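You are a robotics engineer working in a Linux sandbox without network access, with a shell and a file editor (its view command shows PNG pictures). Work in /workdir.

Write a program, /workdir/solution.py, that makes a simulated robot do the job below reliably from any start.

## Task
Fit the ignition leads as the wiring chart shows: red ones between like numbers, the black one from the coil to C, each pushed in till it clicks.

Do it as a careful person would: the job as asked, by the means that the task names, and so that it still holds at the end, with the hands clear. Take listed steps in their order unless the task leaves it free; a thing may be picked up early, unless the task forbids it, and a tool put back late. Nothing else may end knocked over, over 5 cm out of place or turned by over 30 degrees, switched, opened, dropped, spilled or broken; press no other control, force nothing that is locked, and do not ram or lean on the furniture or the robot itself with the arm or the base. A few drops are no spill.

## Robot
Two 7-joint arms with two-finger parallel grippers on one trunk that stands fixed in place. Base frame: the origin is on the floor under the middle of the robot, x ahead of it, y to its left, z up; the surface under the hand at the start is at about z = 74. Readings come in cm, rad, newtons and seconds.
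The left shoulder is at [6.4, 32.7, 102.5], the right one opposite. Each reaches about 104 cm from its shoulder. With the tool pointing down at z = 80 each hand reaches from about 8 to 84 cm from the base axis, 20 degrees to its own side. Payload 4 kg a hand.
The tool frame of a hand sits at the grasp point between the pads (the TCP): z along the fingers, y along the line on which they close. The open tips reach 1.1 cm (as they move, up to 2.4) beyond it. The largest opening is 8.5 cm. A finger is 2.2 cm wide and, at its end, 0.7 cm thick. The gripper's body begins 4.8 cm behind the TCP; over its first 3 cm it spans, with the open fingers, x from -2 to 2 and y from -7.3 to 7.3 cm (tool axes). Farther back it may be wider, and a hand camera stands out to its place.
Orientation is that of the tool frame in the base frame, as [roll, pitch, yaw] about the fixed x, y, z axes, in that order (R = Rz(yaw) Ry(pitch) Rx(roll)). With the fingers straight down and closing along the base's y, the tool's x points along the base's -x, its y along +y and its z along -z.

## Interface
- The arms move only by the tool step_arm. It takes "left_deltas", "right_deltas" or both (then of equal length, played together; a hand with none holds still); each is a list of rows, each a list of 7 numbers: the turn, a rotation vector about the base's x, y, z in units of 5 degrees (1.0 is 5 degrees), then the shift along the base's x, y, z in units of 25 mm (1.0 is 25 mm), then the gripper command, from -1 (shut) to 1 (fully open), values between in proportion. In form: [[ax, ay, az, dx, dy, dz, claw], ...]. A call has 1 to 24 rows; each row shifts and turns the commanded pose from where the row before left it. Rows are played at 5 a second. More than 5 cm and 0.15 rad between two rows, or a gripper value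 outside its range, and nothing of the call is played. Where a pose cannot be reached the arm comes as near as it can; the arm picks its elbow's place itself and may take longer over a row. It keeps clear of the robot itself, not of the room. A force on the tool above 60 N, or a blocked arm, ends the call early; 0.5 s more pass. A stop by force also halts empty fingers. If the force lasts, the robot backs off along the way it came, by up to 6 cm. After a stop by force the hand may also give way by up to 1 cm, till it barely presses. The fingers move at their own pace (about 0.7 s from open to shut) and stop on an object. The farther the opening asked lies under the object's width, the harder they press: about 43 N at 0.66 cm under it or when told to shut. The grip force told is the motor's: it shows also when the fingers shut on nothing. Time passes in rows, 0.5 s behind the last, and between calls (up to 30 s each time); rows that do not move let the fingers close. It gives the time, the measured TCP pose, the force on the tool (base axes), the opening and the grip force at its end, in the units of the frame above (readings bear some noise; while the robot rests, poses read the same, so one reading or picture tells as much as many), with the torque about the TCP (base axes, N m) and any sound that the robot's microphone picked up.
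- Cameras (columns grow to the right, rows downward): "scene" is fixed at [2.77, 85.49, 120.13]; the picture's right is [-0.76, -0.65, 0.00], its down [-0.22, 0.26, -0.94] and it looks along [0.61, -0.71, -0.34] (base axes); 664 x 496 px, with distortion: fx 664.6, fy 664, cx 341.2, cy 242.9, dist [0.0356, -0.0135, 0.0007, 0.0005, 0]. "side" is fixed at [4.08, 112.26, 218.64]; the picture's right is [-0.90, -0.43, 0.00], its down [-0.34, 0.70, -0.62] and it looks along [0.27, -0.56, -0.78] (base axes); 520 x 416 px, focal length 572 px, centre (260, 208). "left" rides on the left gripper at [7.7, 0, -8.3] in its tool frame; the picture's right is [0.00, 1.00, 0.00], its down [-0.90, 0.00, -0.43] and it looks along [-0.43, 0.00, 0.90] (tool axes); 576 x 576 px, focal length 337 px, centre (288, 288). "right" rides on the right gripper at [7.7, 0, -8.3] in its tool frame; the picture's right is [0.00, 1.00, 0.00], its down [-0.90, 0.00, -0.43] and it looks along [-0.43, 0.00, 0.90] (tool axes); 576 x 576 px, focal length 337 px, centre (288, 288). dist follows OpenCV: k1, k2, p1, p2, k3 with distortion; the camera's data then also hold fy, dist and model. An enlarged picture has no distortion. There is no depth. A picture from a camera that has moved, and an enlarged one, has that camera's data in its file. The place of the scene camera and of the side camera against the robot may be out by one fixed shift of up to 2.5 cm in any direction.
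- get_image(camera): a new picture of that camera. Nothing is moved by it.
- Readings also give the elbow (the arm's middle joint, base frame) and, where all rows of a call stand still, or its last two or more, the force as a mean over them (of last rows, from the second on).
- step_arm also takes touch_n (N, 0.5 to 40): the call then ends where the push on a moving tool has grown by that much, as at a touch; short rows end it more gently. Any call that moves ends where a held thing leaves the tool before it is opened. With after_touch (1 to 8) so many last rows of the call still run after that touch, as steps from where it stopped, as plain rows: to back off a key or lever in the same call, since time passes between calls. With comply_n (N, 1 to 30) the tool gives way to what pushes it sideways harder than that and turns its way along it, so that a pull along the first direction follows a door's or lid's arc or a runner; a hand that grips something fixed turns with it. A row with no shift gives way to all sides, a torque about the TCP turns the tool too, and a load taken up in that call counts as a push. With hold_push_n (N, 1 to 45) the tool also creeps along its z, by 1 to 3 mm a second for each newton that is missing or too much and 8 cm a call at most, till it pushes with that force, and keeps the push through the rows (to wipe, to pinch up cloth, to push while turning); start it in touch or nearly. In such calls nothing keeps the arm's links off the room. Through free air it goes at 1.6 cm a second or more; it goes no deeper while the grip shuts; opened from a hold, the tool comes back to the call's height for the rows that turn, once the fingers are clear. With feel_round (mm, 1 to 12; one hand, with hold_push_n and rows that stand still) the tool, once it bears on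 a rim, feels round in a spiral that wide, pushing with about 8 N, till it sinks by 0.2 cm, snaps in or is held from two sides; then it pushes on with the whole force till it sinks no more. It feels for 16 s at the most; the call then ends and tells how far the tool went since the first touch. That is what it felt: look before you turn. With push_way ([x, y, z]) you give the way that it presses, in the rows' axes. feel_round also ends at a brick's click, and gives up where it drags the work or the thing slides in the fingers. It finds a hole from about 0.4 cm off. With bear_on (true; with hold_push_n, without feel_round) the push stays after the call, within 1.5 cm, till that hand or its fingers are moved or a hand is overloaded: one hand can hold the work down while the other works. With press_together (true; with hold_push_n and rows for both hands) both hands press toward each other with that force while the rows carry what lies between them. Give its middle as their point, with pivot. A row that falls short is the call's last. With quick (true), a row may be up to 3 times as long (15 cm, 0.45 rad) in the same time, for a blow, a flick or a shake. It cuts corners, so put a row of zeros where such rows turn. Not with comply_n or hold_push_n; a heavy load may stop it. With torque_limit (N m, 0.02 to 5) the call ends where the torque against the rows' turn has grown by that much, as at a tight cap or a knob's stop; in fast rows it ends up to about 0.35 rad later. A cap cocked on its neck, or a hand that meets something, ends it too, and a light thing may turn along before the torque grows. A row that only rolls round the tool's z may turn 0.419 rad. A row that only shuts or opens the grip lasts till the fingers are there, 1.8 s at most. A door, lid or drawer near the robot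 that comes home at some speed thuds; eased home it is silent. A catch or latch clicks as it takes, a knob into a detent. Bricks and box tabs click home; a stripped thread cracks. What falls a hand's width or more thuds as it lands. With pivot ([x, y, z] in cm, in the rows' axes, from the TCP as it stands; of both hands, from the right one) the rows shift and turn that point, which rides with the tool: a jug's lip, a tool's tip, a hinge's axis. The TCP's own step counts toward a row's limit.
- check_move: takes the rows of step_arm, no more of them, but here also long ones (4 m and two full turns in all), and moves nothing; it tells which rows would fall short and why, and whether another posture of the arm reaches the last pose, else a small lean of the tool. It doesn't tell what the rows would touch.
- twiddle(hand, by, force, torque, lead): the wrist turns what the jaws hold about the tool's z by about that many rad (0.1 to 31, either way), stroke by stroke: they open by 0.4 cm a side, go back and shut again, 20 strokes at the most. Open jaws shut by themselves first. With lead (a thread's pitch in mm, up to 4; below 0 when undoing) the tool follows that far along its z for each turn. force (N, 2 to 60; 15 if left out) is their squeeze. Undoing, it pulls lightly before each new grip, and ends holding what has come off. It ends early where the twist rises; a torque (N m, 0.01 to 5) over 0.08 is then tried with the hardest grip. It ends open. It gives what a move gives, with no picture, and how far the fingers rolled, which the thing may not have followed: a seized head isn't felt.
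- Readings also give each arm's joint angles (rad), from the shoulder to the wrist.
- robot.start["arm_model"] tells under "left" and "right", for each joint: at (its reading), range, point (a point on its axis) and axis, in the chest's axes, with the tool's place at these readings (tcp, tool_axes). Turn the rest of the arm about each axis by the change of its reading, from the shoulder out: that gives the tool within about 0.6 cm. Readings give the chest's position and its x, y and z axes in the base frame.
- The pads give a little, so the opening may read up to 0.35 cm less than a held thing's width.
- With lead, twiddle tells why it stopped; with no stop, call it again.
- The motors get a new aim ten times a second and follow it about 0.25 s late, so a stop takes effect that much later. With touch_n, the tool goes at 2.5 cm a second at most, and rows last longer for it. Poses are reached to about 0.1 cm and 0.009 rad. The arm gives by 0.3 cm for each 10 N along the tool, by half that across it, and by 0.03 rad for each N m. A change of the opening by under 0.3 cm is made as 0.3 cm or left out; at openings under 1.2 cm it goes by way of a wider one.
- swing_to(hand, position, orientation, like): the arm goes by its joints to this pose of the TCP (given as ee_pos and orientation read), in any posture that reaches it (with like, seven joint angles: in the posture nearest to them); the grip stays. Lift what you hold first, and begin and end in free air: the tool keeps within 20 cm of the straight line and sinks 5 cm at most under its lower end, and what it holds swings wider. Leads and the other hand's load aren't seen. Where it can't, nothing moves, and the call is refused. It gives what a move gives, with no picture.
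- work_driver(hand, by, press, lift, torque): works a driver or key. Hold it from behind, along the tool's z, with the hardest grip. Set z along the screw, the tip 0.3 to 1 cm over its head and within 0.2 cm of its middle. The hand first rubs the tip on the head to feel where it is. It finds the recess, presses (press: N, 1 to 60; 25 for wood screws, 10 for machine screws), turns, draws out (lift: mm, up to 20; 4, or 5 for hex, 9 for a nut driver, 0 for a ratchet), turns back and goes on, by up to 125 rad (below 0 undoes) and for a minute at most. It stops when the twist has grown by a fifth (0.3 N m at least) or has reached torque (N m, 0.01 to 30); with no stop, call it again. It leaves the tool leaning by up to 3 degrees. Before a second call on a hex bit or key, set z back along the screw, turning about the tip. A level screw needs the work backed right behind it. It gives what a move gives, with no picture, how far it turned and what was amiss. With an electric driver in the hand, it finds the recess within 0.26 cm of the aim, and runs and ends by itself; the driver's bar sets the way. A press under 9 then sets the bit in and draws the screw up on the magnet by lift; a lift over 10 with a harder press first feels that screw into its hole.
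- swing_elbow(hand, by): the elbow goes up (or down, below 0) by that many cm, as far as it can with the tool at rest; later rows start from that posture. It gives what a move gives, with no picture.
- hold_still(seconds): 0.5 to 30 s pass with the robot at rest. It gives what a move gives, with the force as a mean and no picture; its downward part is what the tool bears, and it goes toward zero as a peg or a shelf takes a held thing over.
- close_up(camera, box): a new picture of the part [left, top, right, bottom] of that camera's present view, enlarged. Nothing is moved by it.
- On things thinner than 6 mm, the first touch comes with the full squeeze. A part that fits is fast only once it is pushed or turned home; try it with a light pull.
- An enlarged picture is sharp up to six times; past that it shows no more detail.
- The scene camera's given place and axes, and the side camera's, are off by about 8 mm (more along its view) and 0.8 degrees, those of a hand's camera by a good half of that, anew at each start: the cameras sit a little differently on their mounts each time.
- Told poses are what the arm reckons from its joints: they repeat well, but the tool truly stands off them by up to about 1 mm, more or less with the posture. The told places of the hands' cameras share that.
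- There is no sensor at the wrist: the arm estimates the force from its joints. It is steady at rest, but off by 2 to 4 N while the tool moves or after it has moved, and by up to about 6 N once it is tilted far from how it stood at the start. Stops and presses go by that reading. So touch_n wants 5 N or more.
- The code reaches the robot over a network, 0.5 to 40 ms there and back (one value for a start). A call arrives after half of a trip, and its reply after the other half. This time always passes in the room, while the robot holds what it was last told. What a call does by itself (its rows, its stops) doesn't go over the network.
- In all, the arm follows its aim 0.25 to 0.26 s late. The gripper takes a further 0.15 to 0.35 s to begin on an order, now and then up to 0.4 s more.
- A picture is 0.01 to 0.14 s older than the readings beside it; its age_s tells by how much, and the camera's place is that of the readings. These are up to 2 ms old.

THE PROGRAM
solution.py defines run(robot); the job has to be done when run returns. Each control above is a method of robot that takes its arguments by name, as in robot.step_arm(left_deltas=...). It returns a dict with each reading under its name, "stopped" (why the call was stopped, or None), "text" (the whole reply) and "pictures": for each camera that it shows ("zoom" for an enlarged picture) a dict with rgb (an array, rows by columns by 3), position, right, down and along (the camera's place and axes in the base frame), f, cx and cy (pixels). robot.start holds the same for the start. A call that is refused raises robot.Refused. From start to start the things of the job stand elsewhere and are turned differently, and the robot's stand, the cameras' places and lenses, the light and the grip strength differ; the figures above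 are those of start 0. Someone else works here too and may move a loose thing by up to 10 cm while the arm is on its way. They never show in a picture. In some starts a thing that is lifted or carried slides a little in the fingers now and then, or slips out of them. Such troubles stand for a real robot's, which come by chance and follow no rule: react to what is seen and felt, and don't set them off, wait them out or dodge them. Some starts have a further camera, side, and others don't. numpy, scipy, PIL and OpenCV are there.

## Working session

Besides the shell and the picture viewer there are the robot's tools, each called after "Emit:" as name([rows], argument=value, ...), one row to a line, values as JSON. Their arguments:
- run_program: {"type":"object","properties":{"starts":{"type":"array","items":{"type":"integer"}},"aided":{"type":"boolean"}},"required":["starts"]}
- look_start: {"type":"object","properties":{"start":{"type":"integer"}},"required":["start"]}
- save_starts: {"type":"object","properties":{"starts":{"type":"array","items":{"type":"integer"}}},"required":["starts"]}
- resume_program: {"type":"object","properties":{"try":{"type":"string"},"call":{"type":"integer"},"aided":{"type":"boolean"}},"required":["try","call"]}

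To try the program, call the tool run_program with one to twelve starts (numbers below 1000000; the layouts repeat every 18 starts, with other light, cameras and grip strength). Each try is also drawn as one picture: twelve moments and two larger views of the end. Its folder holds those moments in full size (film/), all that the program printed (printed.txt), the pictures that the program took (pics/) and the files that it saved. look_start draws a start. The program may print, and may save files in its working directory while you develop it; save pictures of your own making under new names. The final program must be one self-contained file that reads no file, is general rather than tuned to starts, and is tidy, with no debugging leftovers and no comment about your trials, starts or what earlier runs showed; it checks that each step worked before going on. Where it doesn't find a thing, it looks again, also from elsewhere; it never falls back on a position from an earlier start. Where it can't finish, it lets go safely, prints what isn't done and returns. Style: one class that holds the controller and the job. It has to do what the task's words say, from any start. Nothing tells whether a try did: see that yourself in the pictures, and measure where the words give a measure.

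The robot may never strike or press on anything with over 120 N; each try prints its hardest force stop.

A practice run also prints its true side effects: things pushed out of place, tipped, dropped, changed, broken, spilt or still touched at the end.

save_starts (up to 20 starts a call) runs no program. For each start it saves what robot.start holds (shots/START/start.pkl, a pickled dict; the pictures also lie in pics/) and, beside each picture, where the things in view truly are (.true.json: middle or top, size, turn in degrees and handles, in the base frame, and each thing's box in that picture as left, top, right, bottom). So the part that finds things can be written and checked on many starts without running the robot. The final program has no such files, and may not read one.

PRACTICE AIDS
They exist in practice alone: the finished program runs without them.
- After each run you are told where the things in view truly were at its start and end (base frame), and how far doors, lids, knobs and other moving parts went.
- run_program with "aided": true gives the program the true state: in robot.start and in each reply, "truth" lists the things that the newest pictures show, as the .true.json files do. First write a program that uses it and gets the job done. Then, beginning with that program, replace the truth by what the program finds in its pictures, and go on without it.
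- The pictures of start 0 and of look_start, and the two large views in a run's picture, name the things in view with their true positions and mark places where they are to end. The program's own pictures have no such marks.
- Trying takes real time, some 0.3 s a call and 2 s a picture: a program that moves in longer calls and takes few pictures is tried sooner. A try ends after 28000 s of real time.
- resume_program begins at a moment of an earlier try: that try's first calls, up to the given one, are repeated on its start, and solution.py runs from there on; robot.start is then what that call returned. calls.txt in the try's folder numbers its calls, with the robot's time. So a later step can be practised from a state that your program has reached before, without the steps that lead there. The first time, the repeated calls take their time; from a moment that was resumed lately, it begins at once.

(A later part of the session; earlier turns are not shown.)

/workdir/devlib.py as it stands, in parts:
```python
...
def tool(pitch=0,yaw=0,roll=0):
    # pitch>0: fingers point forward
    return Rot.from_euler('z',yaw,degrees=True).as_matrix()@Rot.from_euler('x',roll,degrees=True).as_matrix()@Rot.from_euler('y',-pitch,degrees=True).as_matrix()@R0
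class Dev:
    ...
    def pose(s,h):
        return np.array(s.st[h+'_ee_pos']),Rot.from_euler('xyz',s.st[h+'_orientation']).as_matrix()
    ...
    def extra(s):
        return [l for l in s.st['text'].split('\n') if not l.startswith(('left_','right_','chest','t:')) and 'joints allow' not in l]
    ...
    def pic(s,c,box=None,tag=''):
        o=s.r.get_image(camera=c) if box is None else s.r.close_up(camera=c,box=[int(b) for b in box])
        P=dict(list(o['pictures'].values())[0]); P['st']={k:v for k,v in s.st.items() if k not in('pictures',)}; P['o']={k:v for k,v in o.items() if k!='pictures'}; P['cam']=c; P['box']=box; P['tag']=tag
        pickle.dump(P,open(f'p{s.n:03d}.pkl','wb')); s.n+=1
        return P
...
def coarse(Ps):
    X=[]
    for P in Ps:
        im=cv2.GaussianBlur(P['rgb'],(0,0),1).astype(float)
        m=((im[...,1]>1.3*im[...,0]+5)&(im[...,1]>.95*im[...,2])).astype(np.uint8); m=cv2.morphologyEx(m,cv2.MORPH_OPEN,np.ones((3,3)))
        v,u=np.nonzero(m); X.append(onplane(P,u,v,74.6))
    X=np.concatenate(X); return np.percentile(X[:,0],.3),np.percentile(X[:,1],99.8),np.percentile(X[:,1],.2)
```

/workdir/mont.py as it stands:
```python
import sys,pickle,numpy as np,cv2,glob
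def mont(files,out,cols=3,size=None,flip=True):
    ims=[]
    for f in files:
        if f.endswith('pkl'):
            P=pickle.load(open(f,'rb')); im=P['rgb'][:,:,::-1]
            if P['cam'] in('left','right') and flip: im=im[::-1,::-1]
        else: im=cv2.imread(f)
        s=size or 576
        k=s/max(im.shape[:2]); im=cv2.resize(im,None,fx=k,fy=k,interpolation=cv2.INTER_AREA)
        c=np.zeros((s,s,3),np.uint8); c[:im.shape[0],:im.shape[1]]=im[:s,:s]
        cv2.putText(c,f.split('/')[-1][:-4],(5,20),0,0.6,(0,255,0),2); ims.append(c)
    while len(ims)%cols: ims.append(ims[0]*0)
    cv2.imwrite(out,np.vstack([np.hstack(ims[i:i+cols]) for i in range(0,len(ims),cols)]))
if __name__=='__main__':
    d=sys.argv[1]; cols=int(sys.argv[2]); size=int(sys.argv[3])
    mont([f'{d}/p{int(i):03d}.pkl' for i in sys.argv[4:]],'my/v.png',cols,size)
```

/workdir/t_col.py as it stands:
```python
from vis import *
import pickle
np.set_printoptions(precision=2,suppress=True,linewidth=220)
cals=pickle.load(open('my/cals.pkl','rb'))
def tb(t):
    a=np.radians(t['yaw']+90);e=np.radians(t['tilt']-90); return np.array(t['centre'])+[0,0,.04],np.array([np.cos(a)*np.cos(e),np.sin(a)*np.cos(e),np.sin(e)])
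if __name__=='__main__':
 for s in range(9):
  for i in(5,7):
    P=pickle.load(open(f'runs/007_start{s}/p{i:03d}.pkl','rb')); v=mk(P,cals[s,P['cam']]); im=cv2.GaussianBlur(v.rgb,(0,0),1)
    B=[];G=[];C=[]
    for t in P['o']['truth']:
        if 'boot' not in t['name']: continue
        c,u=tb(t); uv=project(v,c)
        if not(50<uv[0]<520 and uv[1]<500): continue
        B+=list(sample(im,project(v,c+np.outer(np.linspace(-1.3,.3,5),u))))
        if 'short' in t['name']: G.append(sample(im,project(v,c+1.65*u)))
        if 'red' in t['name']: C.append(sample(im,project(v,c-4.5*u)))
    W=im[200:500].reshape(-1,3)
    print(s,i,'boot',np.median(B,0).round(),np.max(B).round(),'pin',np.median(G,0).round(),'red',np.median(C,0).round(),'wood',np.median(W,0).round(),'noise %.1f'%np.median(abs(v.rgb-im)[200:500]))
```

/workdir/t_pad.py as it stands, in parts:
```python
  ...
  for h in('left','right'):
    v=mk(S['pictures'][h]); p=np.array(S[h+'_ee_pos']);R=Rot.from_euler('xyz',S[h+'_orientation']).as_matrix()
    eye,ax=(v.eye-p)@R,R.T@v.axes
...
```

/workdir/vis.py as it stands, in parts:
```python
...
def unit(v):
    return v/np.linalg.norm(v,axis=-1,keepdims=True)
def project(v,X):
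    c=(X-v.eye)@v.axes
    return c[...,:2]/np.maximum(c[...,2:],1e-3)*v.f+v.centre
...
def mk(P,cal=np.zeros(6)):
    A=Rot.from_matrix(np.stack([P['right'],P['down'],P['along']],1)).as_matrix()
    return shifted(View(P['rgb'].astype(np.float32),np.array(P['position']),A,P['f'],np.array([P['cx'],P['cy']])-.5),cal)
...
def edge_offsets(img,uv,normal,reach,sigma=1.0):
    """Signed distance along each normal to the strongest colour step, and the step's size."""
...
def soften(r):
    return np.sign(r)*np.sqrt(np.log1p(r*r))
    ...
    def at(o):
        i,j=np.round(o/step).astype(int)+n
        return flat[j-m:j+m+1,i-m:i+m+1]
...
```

View /workdir/my/v.png

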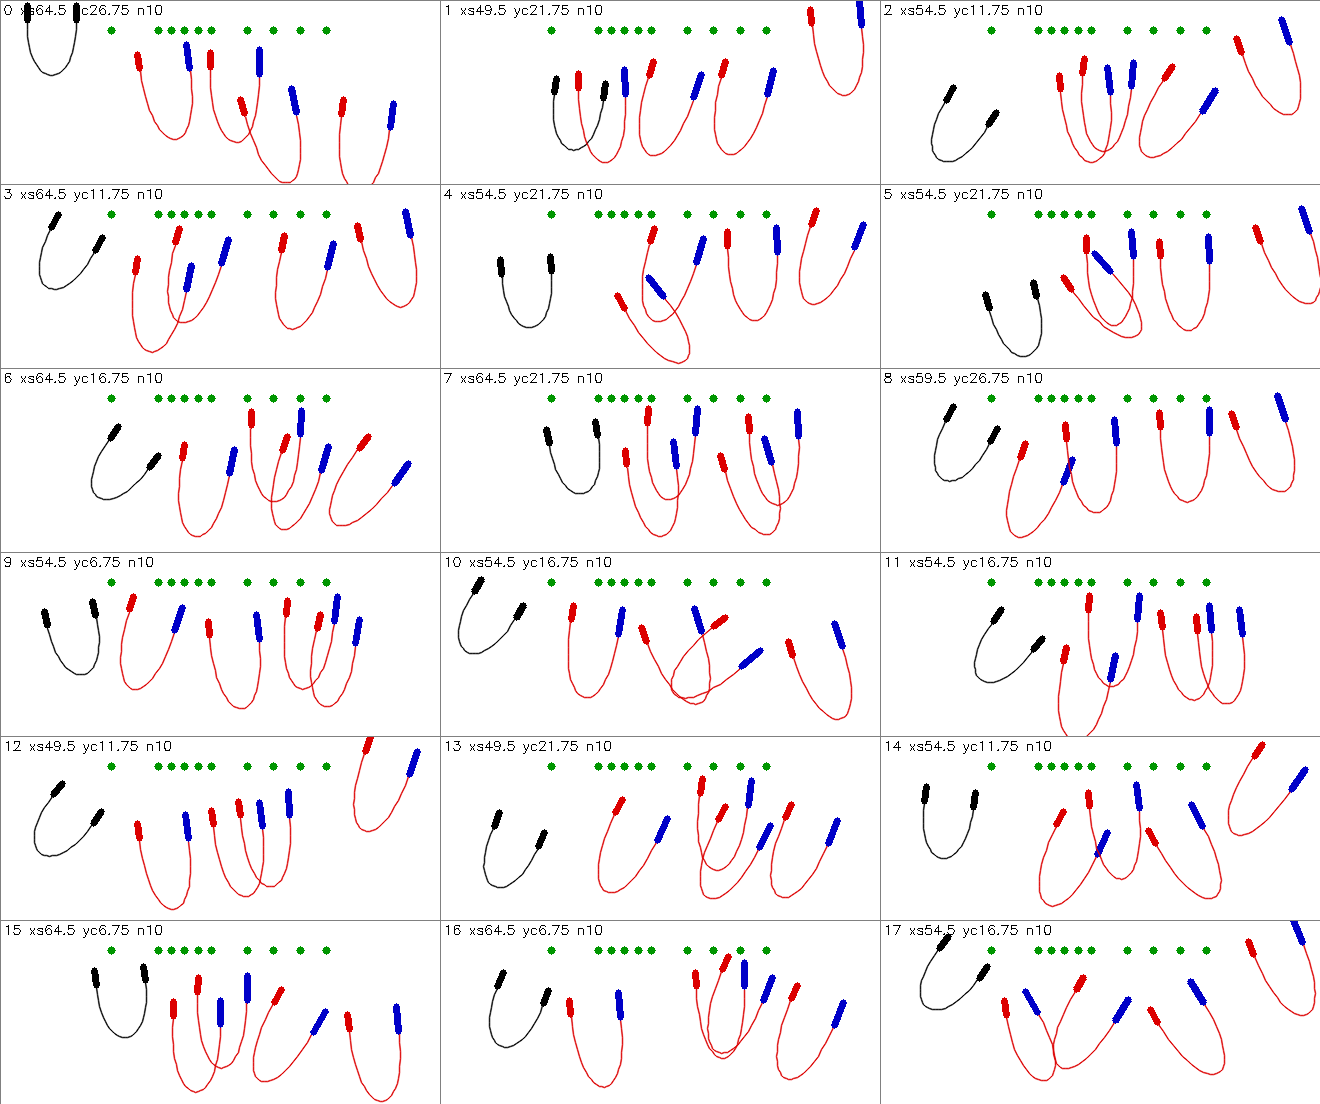

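```bash
cd /workdir && python3 mont.py runs/003_start0 3 450 3 12 14 && python3 - <<'E'
import pickle,glob
for f in sorted(glob.glob('/workdir/runs/003_start0/p0*.pkl')):
    P=pickle.load(open(f,'rb')); print(f[-8:],P['cam'],P['box'],P['tag'],P['st']['left_ee_pos'],P['st']['left_width'])
E
```

```text
p000.pkl left None  [56.86, 31.12, 82.83] 3.48
p001.pkl left None  [56.95, 31.09, 77.33] 3.48
p002.pkl left [188, 260, 388, 460]  [56.89, 31.14, 76.67] 3.48
p003.pkl left [188, 260, 388, 460]  [56.92, 31.1, 76.71] 1.57
p004.pkl left None  [56.87, 31.08, 82.01] 1.57
p005.pkl left [188, 260, 388, 460]  [56.87, 31.08, 82.01] 1.57
p006.pkl scene [200, 200, 500, 424]  [56.87, 31.08, 82.01] 1.57
p007.pkl scene [200, 200, 500, 424]  [57.0, 41.18, 81.95] 1.57
p008.pkl scene [150, 250, 450, 474]  [56.83, 51.12, 82.06] 1.57
p009.pkl scene [200, 200, 500, 424]  [57.06, 31.13, 91.99] 1.57
p010.pkl left [188, 260, 388, 460]  [57.06, 31.13, 91.99] 1.57
p011.pkl scene [200, 200, 500, 424]  [59.93, 23.84, 80.85] 1.57
p012.pkl left [188, 260, 388, 460]  [59.93, 23.84, 80.85] 1.57
p013.pkl left None  [59.93, 23.84, 80.85] 1.57
p014.pkl left [188, 260, 388, 460]  [62.01, 23.78, 80.91] 1.57
```

View /workdir/my/v.png

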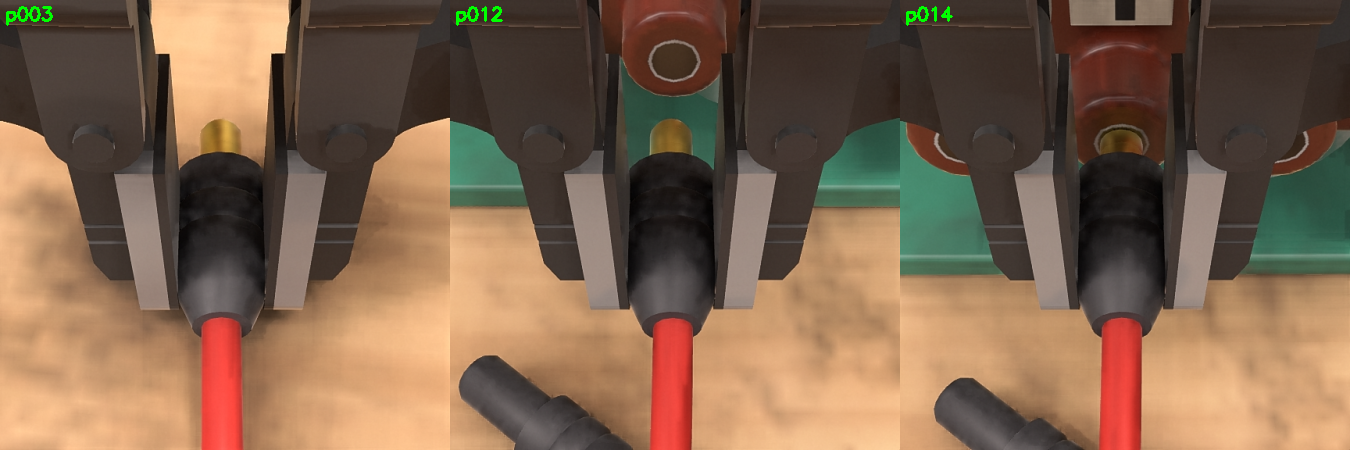

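```bash
cd /workdir && cat > exp1.py <<'E'
import io,contextlib
SOCK={'coil':10.7,'C':0,'d1':-3,'d3':-6,'d4':-9,'d2':-12,'h1':-20.2,'h2':-26.2,'h3':-32.2,'h4':-38.2}
class X(Dev):
    def mv(s,goals,step=3.,**kw):
        D={};n=1
        for h,(p,R) in goals.items():
            p0,Ra=s.pose(h); rv=Rot.from_matrix(R@Ra.T).as_rotvec(); d=np.array(p)-p0; D[h]=np.r_[np.degrees(rv)/5,d/2.5]
            n=int(max(n,np.ceil(np.linalg.norm(d)/step),np.ceil(np.linalg.norm(rv)/0.12)))
        k=n
        while k>0:
            s.st=s.r.step_arm(**{h+'_deltas':[list(D[h]/n)+[s.claw[h]]]*min(k,24) for h in D},**kw); k-=24
            if s.st['stopped']: print('STOP',s.st['stopped']); break
        for h,(p,R) in goals.items():
            q,Q=s.pose(h); e=q-p
            if np.linalg.norm(e)>.25 or s.extra() or np.linalg.norm(s.st[h+'_contact_force'])>5: print(' ',h,'t',s.st['t'],'at',q,'err',e,'F',s.st[h+'_contact_force'],'w',s.st[h+'_width'],s.extra())
    def grip(s,h,w):
        s.claw[h]=w/4.25-1; s.st=s.r.step_arm(**{h+'_deltas':[[0]*6+[s.claw[h]]]*2}); print(' grip',h,s.st['t'],s.st[h+'_width'],s.st[h+'_contact_force'],s.extra())
    def leads(s):
        T=s.r.get_image(camera='scene')['truth']; out=[]
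        for t in T:
            if 'boot' in t['name']:
                a=np.radians(t['yaw']+90); out.append(dict(c=np.array(t['centre']),yaw=(t['yaw']+90+180)%360-180,u=np.array([np.cos(a),np.sin(a),0]),long='long' in t['name'],red='red' in t['name'],tilt=t['tilt']))
        return out
    def near(s,b,h):
        T=s.r.get_image(camera=h)['truth']; out=[]
        for t in T:
            if 'boot' in t['name'] and ('long' in t['name'])==b['long']:
                a=np.radians(t['yaw']+90); out.append(dict(c=np.array(t['centre']),yaw=(t['yaw']+90+180)%360-180,u=np.array([np.cos(a),np.sin(a),0]),long='long' in t['name'],red='red' in t['name'],tilt=t['tilt']))
        return min(out,key=lambda o:np.linalg.norm(o['c']-b['c']))
    def pick(s,h,b):
        s.claw[h]=3.0/4.25-1
        s.mv({h:(np.r_[b['c'][:2],88],tool(0,b['yaw']))})
        b=s.near(b,h); print('pick',h,b['c'],b['yaw'],b['tilt'])
        back=.6 if not b['long'] else .6
        p=b['c']-back*b['u']; R=tool(0,b['yaw'])
        s.mv({h:(np.r_[p[:2],79.5],R)}); s.mv({h:(np.r_[p[:2],b['c'][2]+1.85],R)},step=.7)
        s.grip(h,0); q,Q=s.pose(h)
        tip=Q.T@(b['c']+[0,0,.05]+b['u']*(3.3 if b['long'] else 2.15)-q); tip[1]=0; s.tip[h]=tip
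    def spot(s,h,name,depth,up=0):
        return np.array([s.xs+depth,s.yc+SOCK[name],79+up])-tool()@s.tip[h],tool()
    def plug(s,h,name):
        print('plug',name)
        s.mv({h:s.spot(h,name,-1.2,1.5)},step=1.5);s.mv({h:s.spot(h,name,-1.2)},step=.5);s.mv({h:s.spot(h,name,-1.2)})
        s.pic(h,[178,260,398,480],name)
        s.mv({h:s.spot(h,name,-.3)})
        p0,R0_=s.pose(h); cmd=np.zeros(3); F0=np.array(s.st[h+'_contact_force'])
        for i in range(18):
            d=np.array([.3,0,0]); cmd+=d
            s.st=s.r.step_arm(**{h+'_deltas':[[0,0,0]+list(d/2.5)+[-1]]}); q,Q=s.pose(h); F=np.array(s.st[h+'_contact_force'])
            print('    ',q+Q@s.tip[h]-[s.xs,s.yc+SOCK[name],79],F,s.extra())
            if 'snap' in s.st['text'] or -F[0]>45: break
        s.pic(h,[178,260,398,480],name+'in')
        d=q-p0-cmd; s.st=s.r.step_arm(**{h+'_deltas':[[0,0,0]+list(d/2.5)+[-1]]}); print('  unwound',s.st[h+'_contact_force'],s.pose(h)[0]-q,s.extra())
        s.grip(h,2.2); q,Q=s.pose(h)
        s.mv({h:(q+[0,0,3],Q)},step=1); s.mv({h:(q+[-2,0,9],Q)})
def run(robot):
  buf=io.StringIO()
  try:
   with contextlib.redirect_stdout(buf):
    d=X(robot); d.tip={}
    xs,yl,yr=coarse([robot.start['pictures'][h] for h in('left','right')]); yc=(yl+yr)/2+14.3
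    d.xs=xs=round((xs-49.5)/5)*5+49.5; d.yc=yc=round((yc-6.8)/5)*5+6.75
    B=[-.5,.7,-1.1,1.6,.6-np.pi,-1.4,2.3-np.pi]
    for h,y in(('left',22),('right',-50)):
        d.st=robot.swing_to(hand=h,position=[xs-19,yc+y,100],orientation=[np.pi,0,np.pi],like=B)
    L=d.leads(); print(len(L))
    for k,n in ORDER:
        a,b=L[2*k],L[2*k+1]
        d.mv({'right':([xs-15,min(b['c'][1]-12,yc-30),92],tool()),'left':([xs-15,max(a['c'][1],yc-10),92],tool())})
        d.pick('left',a); q,Q=d.pose('left'); d.mv({'left':(q+[0,0,2.5],Q)},step=1); d.mv({'left':(q+[0,6,2.5],Q)},step=2)
        d.pick('right',b)
        d.mv({h:(np.r_[d.pose(h)[0][:2],86],d.pose(h)[1]) for h in('left','right')},step=1.5)
        d.pic('scene',tag='lift')
        d.mv({'left':d.spot('left','d'+n,-1.2,5),'right':d.spot('right','h'+n,-1.2,5)},step=2)
        d.pic('scene',tag='over')
        if n=='2': q,Q=d.pose('right'); d.mv({'right':(q+[0,-3,0],Q)})
        d.plug('left','d'+n); q,Q=d.pose('left'); d.mv({'left':(q+[-5,8,3],Q),'right':d.spot('right','h'+n,-1.2,5)})
        d.plug('right','h'+n)
        d.mv({'right':([xs-13,yc-18,104],tool()),'left':([xs-15,yc+15,100],tool())}); d.pic('right',tag='after')
        T=d.leads()
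        for i in range(len(L)):
            L[i]=min((t for t in T if t['long']==L[i]['long']),key=lambda t:np.linalg.norm(t['c']-L[i]['c']))
  finally: open('log.txt','w').write(buf.getvalue())
ORDER=[(2,'2'),(1,'1'),(4,'4'),(3,'3')]
E
cat devlib.py exp1.py > solution.py
```

```text
(no output)
```

Emit:
run_program(starts=[7], aided=true)

```text
start 7: the program ran to its end; ended at 274 s after 266 calls; force stops 0; side effects: none; picture: runs/008_start7/film.png
truly, at the start (base frame, cm): coil lead middle [47.8, 26.2, 74.4]; short black lead boot middle [56.0, 33.2, 74.8], turned -81.0 degrees; short black lead boot middle [57.8, 22.1, 74.8], turned -81.0 degrees; plug lead middle [40.1, 8.8, 74.4]; short red lead boot middle [51.1, 15.5, 74.8], turned -83.0 degrees; long red lead boot middle [52.0, 4.4, 74.8], turned -83.0 degrees; plug lead middle [48.5, 6.0, 74.6]; short red lead boot middle [60.6, 10.4, 74.8], turned -94.0 degrees; long red lead boot middle [59.4, -0.6, 74.8], turned -94.0 degrees; plug lead middle [40.3, -14.6, 74.6]; short red lead boot middle [50.0, -6.5, 74.8], turned -75.0 degrees; long red lead boot middle [52.8, -16.8, 74.8], turned -73.0 degrees; plug lead middle [47.3, -18.2, 74.4]; short red lead boot middle [58.8, -12.5, 74.8], turned -88.0 degrees; long red lead boot middle [58.8, -23.7, 74.8], turned -88.0 degrees
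truly, at the end (base frame, cm): coil lead middle [47.8, 26.2, 74.4]; short black lead boot middle [56.0, 33.2, 74.8], turned -81.0 degrees; short black lead boot middle [57.8, 22.1, 74.8], turned -81.0 degrees; plug lead middle [51.4, 13.0, 75.8]; short red lead boot middle [63.6, 18.8, 79.0], turned -90.0 degrees; long red lead boot middle [61.1, 3.5, 75.7], turned -108.0 degrees; plug lead middle [52.3, 3.0, 76.8]; short red lead boot middle [63.6, 9.8, 79.0], turned -90.0 degrees; long red lead boot middle [63.2, -4.4, 79.0], turned -91.0 degrees; plug lead middle [47.6, -0.8, 76.4]; short red lead boot middle [54.5, -8.4, 74.9], turned 63.0 degrees; long red lead boot middle [54.3, -10.0, 76.2], turned 16.0 degrees; plug lead middle [54.5, -1.7, 78.1]; short red lead boot middle [63.6, 12.8, 79.0], turned -88.0 degrees; long red lead boot middle [63.1, -16.4, 79.0], turned -91.0 degrees
```

```bash
cd /workdir && cut -c1-230 runs/008_start7/log.txt
```

```text
10
pick left [60.6 10.4 74.8] -4.0 90
 grip left 33.9 1.56 [-0.5, 0.0, -1.7] []
pick right [59.5 -0.3 74.8] -14.0 87
 grip right 42.5 1.6 [-0.1, -0.1, 0.8] []
plug d2
     [ 0.1   0.02 -0.  ] [ 0.4 -0.6 -1.1] []
     [0.14 0.03 0.03] [-3.9  0.6 -0.2] []
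     [0.19 0.04 0.01] [-7.4  2.   1.1] []
     [0.27 0.05 0.02] [-8.8  2.6 -0.8] []
     [0.73 0.06 0.02] [-11.3   3.4   3.3] []
     [0.75 0.06 0.03] [-14.7   3.6   4. ] []
     [0.84 0.07 0.03] [-19.    4.8   4.8] []
     [1.29 0.06 0.04] [-17.    4.8   4.1] ['heard: snap']
  unwound [-0.6, 0.0, -1.9] [-0.03  0.02 -0.03] []
 grip left 58.7 2.17 [-0.4, 0.0, -1.9] []
plug h2
     [-0.01 -0.01  0.01] [-0.1  0.1  0.4] []
     [0.19 0.   0.03] [-3.3 -0.8  1.9] []
     [0.24 0.02 0.05] [-8.8 -1.6  2. ] []
     [0.28 0.01 0.07] [-14.4  -2.9   4.4] []
     [ 1.1  -0.02  0.12] [-5.2  0.5  3.2] []
     [ 1.37 -0.03  0.1 ] [-7.4 -0.7  4.1] []
     [1.43 0.02 0.1 ] [-10.7  -1.    5.8] []
     [1.44 0.01 0.1 ] [-16.5  -2.6   6.4] []
     [1.49 0.01 0.09] [-22.2  -4.3   8.1] []
     [1.53 0.03 0.06] [-25.5  -5.7   8.9] []
     [1.59 0.03 0.06] [-29.1  -7.4   9.9] []
     [ 2.07  0.02 -0.02] [-26.4  -7.7   7.9] ['heard: snap']
  unwound [-1.4, -0.7, -1.4] [-0.02 -0.01 -0.05] []
 grip right 77.6 2.24 [1.1, -0.2, 1.1] []
pick left [51.1 15.5 74.8] 7.0 90
 grip left 89.8 1.56 [-0.4, -0.2, -1.1] []
pick right [52.1  4.5 74.8] -9.0 90
 grip right 98.0 1.56 [0.2, 0.1, 0.1] []
plug d1
     [ 0.03 -0.   -0.11] [-1.2 -0.1 -1.7] []
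     [ 0.16  0.05 -0.03] [-5.8  0.5  0.7] []
     [ 0.19  0.07 -0.02] [-11.2   1.9   3.4] []
     [ 0.22  0.07 -0.03] [-15.4   2.7   4.7] []
     [0.78 0.07 0.01] [-11.9   2.1   5.5] []
     [0.84 0.07 0.01] [-16.5   2.8   7.1] []
     [0.89 0.06 0.02] [-21.2   4.3   8.7] []
     [1.34 0.12 0.  ] [-19.    3.7   7.1] ['heard: snap']
  unwound [-4.0, -0.8, -2.4] [-0.02  0.   -0.02] []
 grip left 114.0 2.17 [-1.7, -0.7, -0.8] []
plug h1
     [-0.   -0.    0.04] [-0.1  0.   0.3] []
     [ 0.28 -0.01  0.02] [-2.4 -0.4  1. ] []
     [0.27 0.   0.01] [-7.5 -1.6  1.8] []
     [ 0.34  0.03 -0.09] [-12.1  -3.    1.1] []
     [ 0.41  0.06 -0.25] [-14.2  -1.9   2.3] []
     [ 0.51  0.1  -0.44] [-17.1  -2.6   0.7] []
     [ 0.61  0.12 -0.54] [-19.8  -3.2   0.2] []
     [ 0.68  0.16 -0.62] [-23.7  -3.4  -0.1] []
     [ 0.8   0.19 -0.77] [-27.1  -5.7  -0.4] []
     [ 0.89  0.25 -0.83] [-27.5  -6.   -1.3] []
     [ 1.04  0.27 -0.99] [-31.1  -5.3   0.4] []
     [ 1.28  0.3  -1.14] [-31.1  -6.6  -0.3] []
     [ 1.39  0.36 -1.19] [-33.7  -7.7   0.9] []
     [ 1.45  0.4  -1.21] [-37.3  -7.7   1.5] []
     [ 1.54  0.43 -1.26] [-37.8  -6.2   1. ] []
     [ 1.63  0.46 -1.29] [-38.5  -6.    1.9] []
     [ 1.76  0.42 -1.34] [-39.4  -4.4   1.4] []
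     [ 1.86  0.44 -1.38] [-41.4  -3.4   1.7] []
  unwound [-0.1, -0.1, 5.4] [ 0.22 -0.01  0.58] []
 grip right 138.3 2.17 [-0.6, -0.7, 0.2] []
  right t 139.6 at [62.7   1.95 82.79] err [-0.2   0.01 -0.86] F [0.8, 0.8, -0.4] w 2.17 []
pick left [ 58.8 -12.5  74.8] 2.0 90
 grip left 152.6 1.56 [1.1, -0.2, 0.4] []
pick right [ 58.9 -23.6  74.8] -8.0 90
 grip right 162.2 1.6 [-0.8, -1.4, 2.1] []
plug d4
     [ 0.02 -0.06 -0.05] [ 0.3 -0.9 -0.6] []
     [0.15 0.05 0.  ] [-4.2  0.2  0.2] []
     [0.18 0.07 0.01] [-8.4  1.4  2. ] []
     [0.61 0.08 0.03] [-5.   0.9  0.6] []
     [0.72 0.07 0.02] [-8.9  1.7  1.6] []
     [0.84 0.06 0.02] [-14.2   3.4   4.6] []
     [1.22 0.08 0.03] [-12.7   3.    4.5] ['heard: snap']
  unwound [-2.8, 0.8, -1.7] [-0.01  0.   -0.01] []
 grip left 178.7 2.2 [0.6, 2.0, 1.7] []
plug h4
     [-0.05  0.05 -0.06] [-0.5  1.4 -0.1] []
     [ 0.3   0.   -0.03] [0.3 1.9 1.3] []
     [ 0.52 -0.02 -0.05] [-0.7  0.5  0.1] []
     [ 0.67 -0.02 -0.07] [-4.9  0.3  0.4] []
     [ 1.02 -0.02 -0.07] [-3.9 -1.   1.7] []
     [ 1.29 -0.02 -0.04] [-6.1 -1.1  2.3] []
     [ 1.39 -0.01 -0.04] [-8.9 -1.1  2.7] []
     [ 1.5   0.01 -0.03] [-10.9  -1.7   3.9] []
     [ 1.85  0.01 -0.04] [-11.3  -1.3   2.6] ['heard: snap']
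  unwound [-0.6, -0.1, 0.7] [ 0.01  0.   -0.02] []
 grip right 196.0 2.17 [-1.1, -1.5, 1.5] []
  left t 208.3 at [53.89 -5.85 88.39] err [-0.61  2.55  0.39] F [1.1, -1.0, -0.7] w 3.04 ['left hand out of reach, approached as far as the arm can: row 21 (row 21: joint 5, 7 at its end (1 is at the shoulder); short by 0.8 cm and
pick left [54.5 -8.4 74.9] 153.0 94
  left t 209.1 at [54.07 -5.83 88.19] err [-0.96  2.84  8.69] F [1.1, -0.6, -0.2] w 3.04 ['left hand out of reach, approached as far as the arm can: row 1 (row 1: joint 5, 7 at its end (1 is at the shoulder); short by 2.1 cm and 0
  left t 210.0 at [54.32 -5.83 87.53] err [-0.71  2.84 10.78] F [1.1, -0.8, -0.6] w 3.04 ['left hand out of reach, approached as far as the arm can: row 2 (row 2: joint 5, 7 at its end (1 is at the shoulder); short by 0.8 cm and 0
 grip left 211.4 0.0 [1.4, -1.5, -1.5] []
  right t 217.6 at [ 54.35 -10.22  88.1 ] err [ 0.05 -0.22  0.1 ] F [-1.2, -6.8, 2.8] w 2.96 []
pick right [ 54.3 -10.   76.2] 106.0 79
  right t 218.4 at [ 54.32 -10.15  87.38] err [-0.15  0.43  7.88] F [-1.4, -3.4, 3.7] w 2.96 ['right hand out of reach, approached as far as the arm can: row 1 (row 1: the arm would meet the other arm; short by 2.2 cm and 0.0 rad)
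  right t 219.2 at [ 54.33 -10.16  87.4 ] err [-0.14  0.42  9.35] F [-1.4, -3.5, 3.8] w 2.96 ['right hand out of reach, approached as far as the arm can: row 1 (row 1: the arm would meet the other arm; short by 0.7 cm and 0.0 rad)
 grip right 220.5 0.0 [-2.2, -4.0, 2.4] []
  left t 221.6 at [54.44  0.35 86.27] err [ 0.06 -0.14  0.27] F [2.8, 3.5, 1.2] w 0.0 []
plug d3
     [ 0.05  0.02 -0.04] [-0.8 -0.8 -2.2] []
     [ 0.37 -0.01 -0.  ] [-0.7  0.1 -1.9] []
     [ 0.65 -0.01 -0.06] [ 0.2 -0.2 -1.7] []
     [ 0.94 -0.01 -0.01] [ 0.2  0.  -1.9] []
     [ 1.2  -0.04  0.03] [ 0.4  0.5 -1.7] []
     [ 1.6   0.01 -0.06] [ 0.3  0.  -0.9] []
     [ 1.8  -0.05 -0.01] [0.8 1.1 0.1] []
     [ 2.1  -0.05  0.02] [-0.1  0.1 -0.1] []
     [ 2.39 -0.01 -0.06] [-0.2  0.1  0.2] []
     [2.75 0.01 0.03] [-0.7 -0.2  0.3] []
     [ 3.   -0.05  0.02] [-0.5 -0.3 -0.3] []
     [ 3.32  0.03 -0.08] [-0.6 -0.3 -0.2] []
     [ 3.64  0.04 -0.01] [-0.5  0.  -0.7] []
     [ 3.93 -0.02 -0.  ] [-0.3 -0.2 -0.9] []
     [ 4.24 -0.02 -0.02] [-1.2 -0.4 -1.3] []
     [ 4.54 -0.   -0.01] [-1.1  0.1 -1.1] []
     [ 4.81 -0.03 -0.05] [-0.7  0.7 -0.9] []
     [ 5.14 -0.02 -0.01] [-0.4  0.7 -1. ] []
  unwound [-0.5, 0.5, -0.7] [ 0.14 -0.07 -0.01] []
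 grip left 245.8 2.2 [-0.2, 0.1, -0.7] []
plug h3
     [ 0.06 -0.02 -0.03] [-0.7  0.3 -0.8] []
     [ 0.37 -0.06 -0.03] [-0.2  0.5  0. ] []
     [ 0.66 -0.09  0.04] [0.2 0.8 0.3] []
     [ 0.95 -0.09 -0.09] [-0.5  1.3 -1.3] []
     [ 1.27 -0.08 -0.01] [-1.  -0.6  0.6] []
     [ 1.54 -0.11 -0.05] [-0.1  0.3  1.2] []
     [ 1.88 -0.1   0.01] [ 0.4 -0.2  1.1] []
     [ 2.15 -0.1   0.03] [-0.3  0.8 -0.3] []
     [ 2.46 -0.13  0.06] [-1.5  1.3 -0.7] []
     [ 2.72 -0.11 -0.  ] [-2.3 -0.3 -0.9] []
     [ 3.09 -0.03 -0.01] [-1.8 -1.3 -1.1] []
     [ 3.37 -0.06 -0.04] [ 0.4 -1.   1.3] []
     [ 3.68 -0.04  0.01] [-0.4  0.8 -0.7] []
     [ 3.96 -0.08  0.02] [-1.2 -0.6 -0.6] []
     [ 4.27 -0.1   0.03] [-0.3 -0.8 -0.1] []
     [ 4.56 -0.08 -0.02] [-1.2 -0.4  0.5] []
     [ 4.87 -0.09  0.03] [-0.7 -0.5  1.8] []
     [ 5.18 -0.08 -0.01] [0.4 0.6 0.8] []
  unwound [0.4, 0.6, 0.9] [-0.02  0.    0.  ] []
 grip right 269.5 2.2 [-0.7, -0.2, 1.6] []
```

View /workdir/runs/008_start7/film.png

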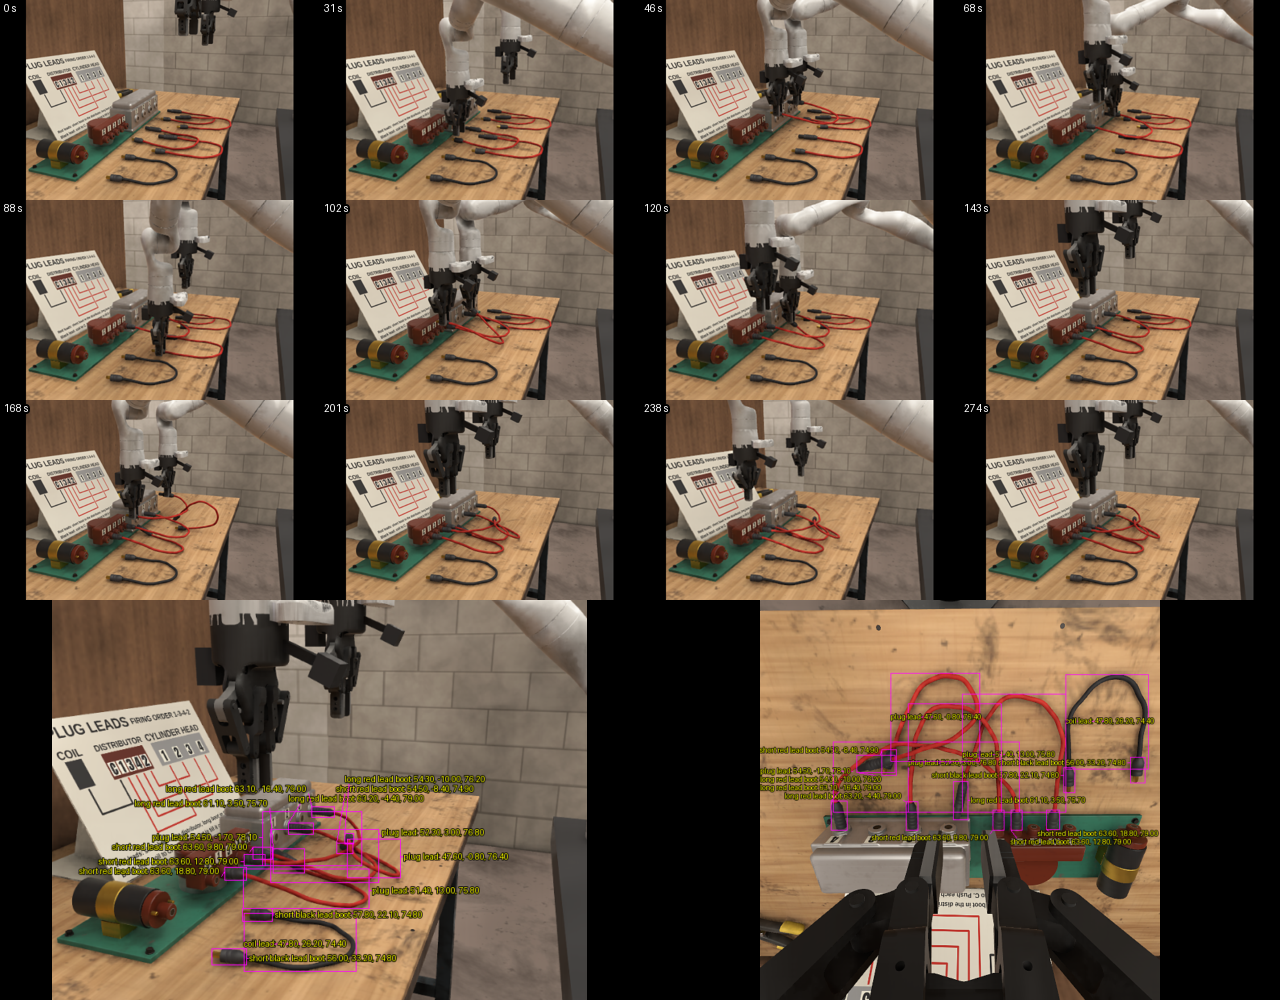

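```bash
cd /workdir && python3 mont.py runs/008_start7 4 340 4 5 11 12 18 19 6 13
```

```text
(no output)
```

View /workdir/my/v.png

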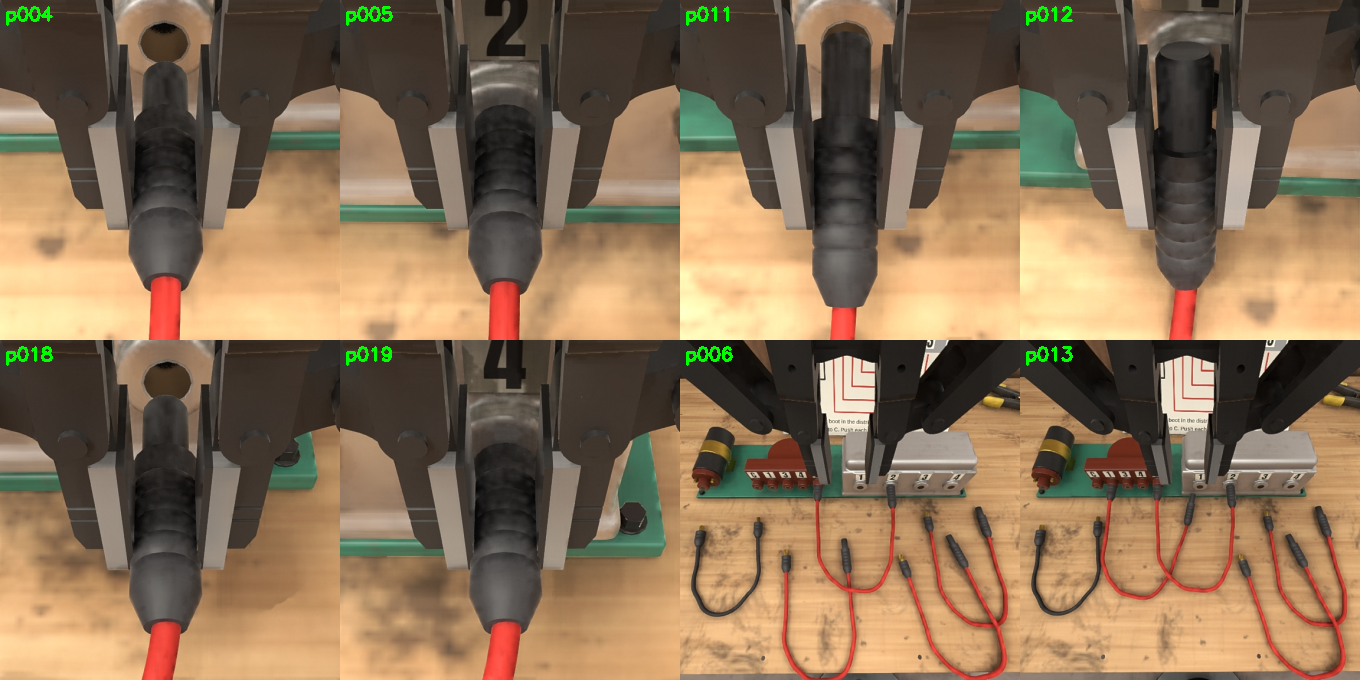

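```bash
cd /workdir && python3 - <<'E'
import pickle,cv2,numpy as np,glob
ims=[]
for i in(7,8):
    P=pickle.load(open(f'runs/008_start7/p{i:03d}.pkl','rb')); ims.append(P['rgb'][...,::-1]); print(P['st']['t'],P['st']['right_contact_force'],P['st']['right_wrist_torque'],P['st']['right_width'],P['st']['right_grasp_force'],[(t['centre'],t['tilt']) for t in P['o']['truth'] if 'long' in t['name']])
for i in(9,10,11,12):
    P=pickle.load(open(f'runs/008_start7/p{i:03d}.pkl','rb')); print(P['st']['t'],P['st']['right_ee_pos'],P['st']['right_contact_force'],P['st']['right_wrist_torque'],P['st']['right_width'],P['st']['right_grasp_force'],[(t['centre'],t['tilt']) for t in P['o']['truth'] if 'long' in t['name']])
cv2.imwrite('my/v.png',np.hstack([cv2.resize(im[230:430,200:500],None,fx=2,fy=2,interpolation=cv2.INTER_CUBIC) for im in ims]))
E
```

```text
100.0 [-0.6, -0.2, 0.6] [0.0, 0.03, -0.04] 1.67 30.6 [([52.1, 4.4, 83.9], 122), ([63.2, -4.5, 79.0], 90), ([52.8, -16.8, 74.8], 88), ([58.8, -23.7, 74.8], 90)]
101.8 [-0.7, 0.7, -0.1] [-0.12, -0.12, -0.05] 1.67 30.6 [([59.9, 1.6, 83.7], 123), ([63.2, -4.5, 79.0], 90), ([52.8, -16.8, 74.8], 88), ([58.8, -23.7, 74.8], 90)]
105.1 [59.38, 1.57, 85.81] [-0.1, 0.5, 0.4] [-0.06, -0.01, 0.0] 1.67 30.5 [([59.9, 1.6, 83.7], 123), ([63.2, -4.5, 79.0], 90), ([52.8, -16.8, 74.8], 88), ([58.8, -23.7, 74.8], 90)]
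111.9 [59.33, 1.57, 85.84] [-1.1, -0.7, 0.5] [0.0, -0.12, 0.1] 1.67 31.0 [([59.9, 1.6, 83.7], 123), ([63.2, -4.5, 79.0], 90), ([52.8, -16.8, 74.8], 88), ([58.8, -23.7, 74.8], 90)]
121.0 [59.45, 1.58, 80.85] [-0.2, 0.1, 1.2] [-0.04, -0.07, -0.06] 1.67 30.5 [([59.9, 1.6, 78.7], 122), ([63.2, -4.5, 79.0], 90), ([52.8, -16.8, 74.8], 88), ([58.8, -23.7, 74.8], 90)]
135.2 [62.66, 1.93, 79.74] [-41.4, -3.4, 1.7] [0.18, 0.49, -0.01] 1.56 30.6 [([62.7, 1.9, 77.6], 158), ([63.2, -4.5, 79.0], 90), ([52.8, -16.8, 74.8], 88), ([58.8, -23.7, 74.8], 90)]
```

View /workdir/my/v.png

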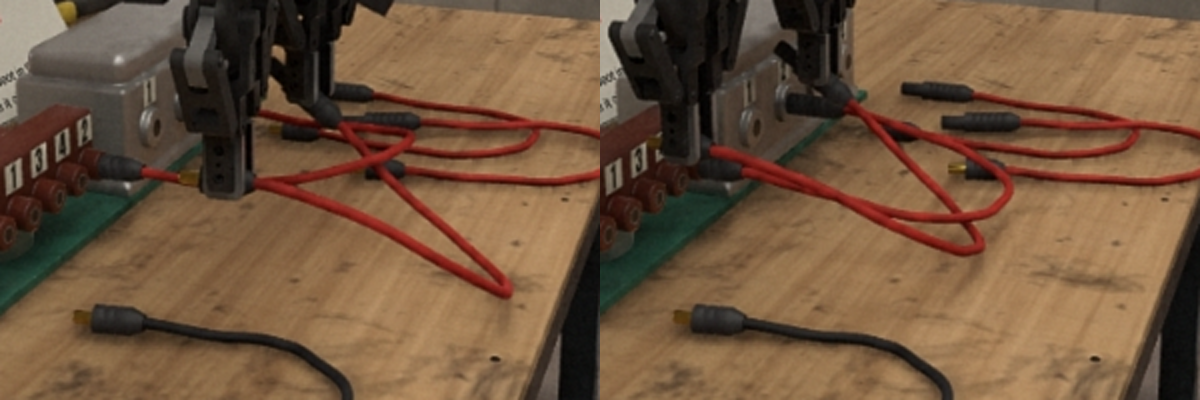

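```bash
cd /workdir
cat > vis2.py <<'E'
from vis import *
UP=np.array([0,0,1.])
Shape=namedtuple('Shape','body nose nose_radius hole')
SHORT=Shape(3.,1.3,.4,.42); LONG=Shape(4.6,2.,.6,.64)
Boot=namedtuple('Boot','shape at way')
RADIUS=.85; CABLE=.33
def frame_along(way):
    side=unit(np.cross(UP,way)); return np.stack([way,side,np.cross(way,side)],-1)
def heading(yaw,pitch=0.):
    return np.stack([np.cos(yaw)*np.cos(pitch),np.sin(yaw)*np.cos(pitch),np.sin(pitch)+0*yaw],-1)
def circle(n):
    return heading(np.arange(n)*2*np.pi/n)[:,:2]
def outline(view,boot):
    s=boot.shape; F=frame_along(boot.way); ring=circle(48)
    parts=[[(-s.body,.5),(.8-s.body,RADIUS),(0,RADIUS)],[(0,s.nose_radius),(s.nose-.12,s.nose_radius),(s.nose,s.nose_radius-.1)],[(-s.body-2,CABLE),(-s.body,CABLE)]]
    hulls=[];pts=[];nor=[]
    for part in parts:
        X=np.concatenate([np.c_[np.full(len(ring),t),r*ring] for t,r in part])
        uv=project(view,boot.at+X@F.T).astype(np.float32); i=cv2.convexHull(uv,returnPoints=False)[:,0]; i=np.r_[i,i[0]]
        d=np.diff(uv[i],axis=0); L=np.r_[0,np.cumsum(np.linalg.norm(d,axis=1))]
        t=np.arange(0,L[-1],.1*view.f/np.linalg.norm(boot.at-view.eye))
        hulls.append(uv[i]); pts.append(np.stack([np.interp(t,L,c) for c in X[i].T],1)); nor.append(unit(d[np.searchsorted(L,t,'right')-1])[:,::-1]*[1,-1])
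    keep=[]
    for k,X in enumerate(pts):
        uv=project(view,boot.at+X@F.T)
        if k==2: keep.append((X[:,0]>-s.body-.3)&((view.eye-boot.at)@boot.way<-s.body)); continue
        keep.append([all(cv2.pointPolygonTest(h,tuple(p),True)<-1 for j,h in enumerate(hulls) if j!=k) for p in uv])
    keep=np.concatenate(keep)
    return np.concatenate(pts)[keep],np.concatenate(nor)[keep]
def placed(boot,X):
    return boot.at+X@frame_along(boot.way).T
E
cat > t_hand.py <<'E'
from vis2 import *
import pickle,sys
from t_col import tb,cals
def pose(st,h): return np.array(st[h+'_ee_pos']),Rot.from_euler('xyz',st[h+'_orientation']).as_matrix()
ims=[]
for run,s,i in[('008',7,2),('008',7,4),('008',7,11),('008',7,16),('008',7,18),('003',0,12)]:
    P=pickle.load(open(f'runs/{run}_start{s}/p{i:03d}.pkl','rb')); h=P['cam']; v=mk(P,cals[s,h]); p,R=pose(P['st'],h)
    t=min((t for t in P['o']['truth'] if 'boot' in t['name']),key=lambda t:np.linalg.norm(t['centre']-p+[0,0,1.85])); c,u=tb(t); c[2]-=.04
    sh=LONG if 'long' in t['name'] else SHORT; b0=Boot(sh,c+u*(sh.body-sh.nose)/2,u)
    H=R@np.diag([-1,1,-1.]); v=v._replace(eye=(v.eye-p)@H,axes=H.T@v.axes); b0=Boot(sh,(b0.at-p)@H,u@H)
    img=np.log(v.rgb+20)
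    mkb=lambda x:Boot(sh,x[:3],heading(x[3],x[4]))
    x0=np.r_[b0.at[0],0,b0.at[2],0,np.arcsin(b0.way[2])]; x=x0
    for reach in(10,5,3):
        X,n=outline(v,mkb(x)); W=placed(mkb(x),X); k=(abs(W[:,1])<.68)|(W[:,0]<-1.5); X,n=X[k],n[k]
        uv=project(v,placed(mkb(x),X)); e,g=edge_offsets(img,uv,n,reach)
        w=np.minimum(1,g/.05)
        r=least_squares(lambda y:np.r_[soften((np.sum((project(v,placed(mkb(y),X))-uv)*n,1)-e)*w/.7),(y-x0)/[5,.1,5,.01,2]],x); x=r.x
    b=mkb(x); print(i,'tip',b.at+b.way*sh.nose,'true',b0.at+b0.way*sh.nose,'pitch',np.degrees([x[4],x0[4]]),'sd',np.sqrt(np.diag(np.linalg.inv(r.jac.T@r.jac)))*[1,1,1,57,57])
    im=cv2.resize(np.clip(255*(v.rgb/255)**.6,0,255).astype(np.uint8)[...,::-1],None,fx=1.5,fy=1.5)
    for q in project(v,placed(b,X)): cv2.circle(im,tuple(np.round((q+.5)*1.5-.5).astype(int)),1,(0,255,0),-1)
    c=int(project(v,b.at)[0]*1.5); ims.append(im[50:820,c-110:c+110][::-1,::-1])
cv2.imwrite('my/v.png',np.hstack(ims))
E
python3 t_hand.py
```

```text
2 tip [ 2.88  0.03 -1.93] true [ 2.71  0.05 -1.85] pitch [0.98 0.11] sd [0.02 0.   0.02 0.08 0.27]
4 tip [ 3.85  0.02 -1.97] true [ 3.84  0.03 -2.02] pitch [-2.15 -2.88] sd [0.01 0.   0.01 0.04 0.15]
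11 tip [ 3.1  -0.04 -0.11] true [ 3.24 -0.17 -0.38] pitch [37.24 32.42] sd [0.02 0.   0.01 0.05 0.72]
16 tip [ 2.9  -0.02 -1.79] true [ 2.85 -0.07 -1.8 ] pitch [0.2  0.12] sd [0.02 0.   0.03 0.09 0.28]
18 tip [ 3.94 -0.01 -1.76] true [ 3.9  -0.08 -1.71] pitch [2.7 2. ] sd [0.01 0.   0.02 0.04 0.19]
12 tip [ 2.81  0.   -1.93] true [ 2.82  0.07 -1.96] pitch [ 1.04 -0.11] sd [0.02 0.   0.02 0.07 0.26]
```

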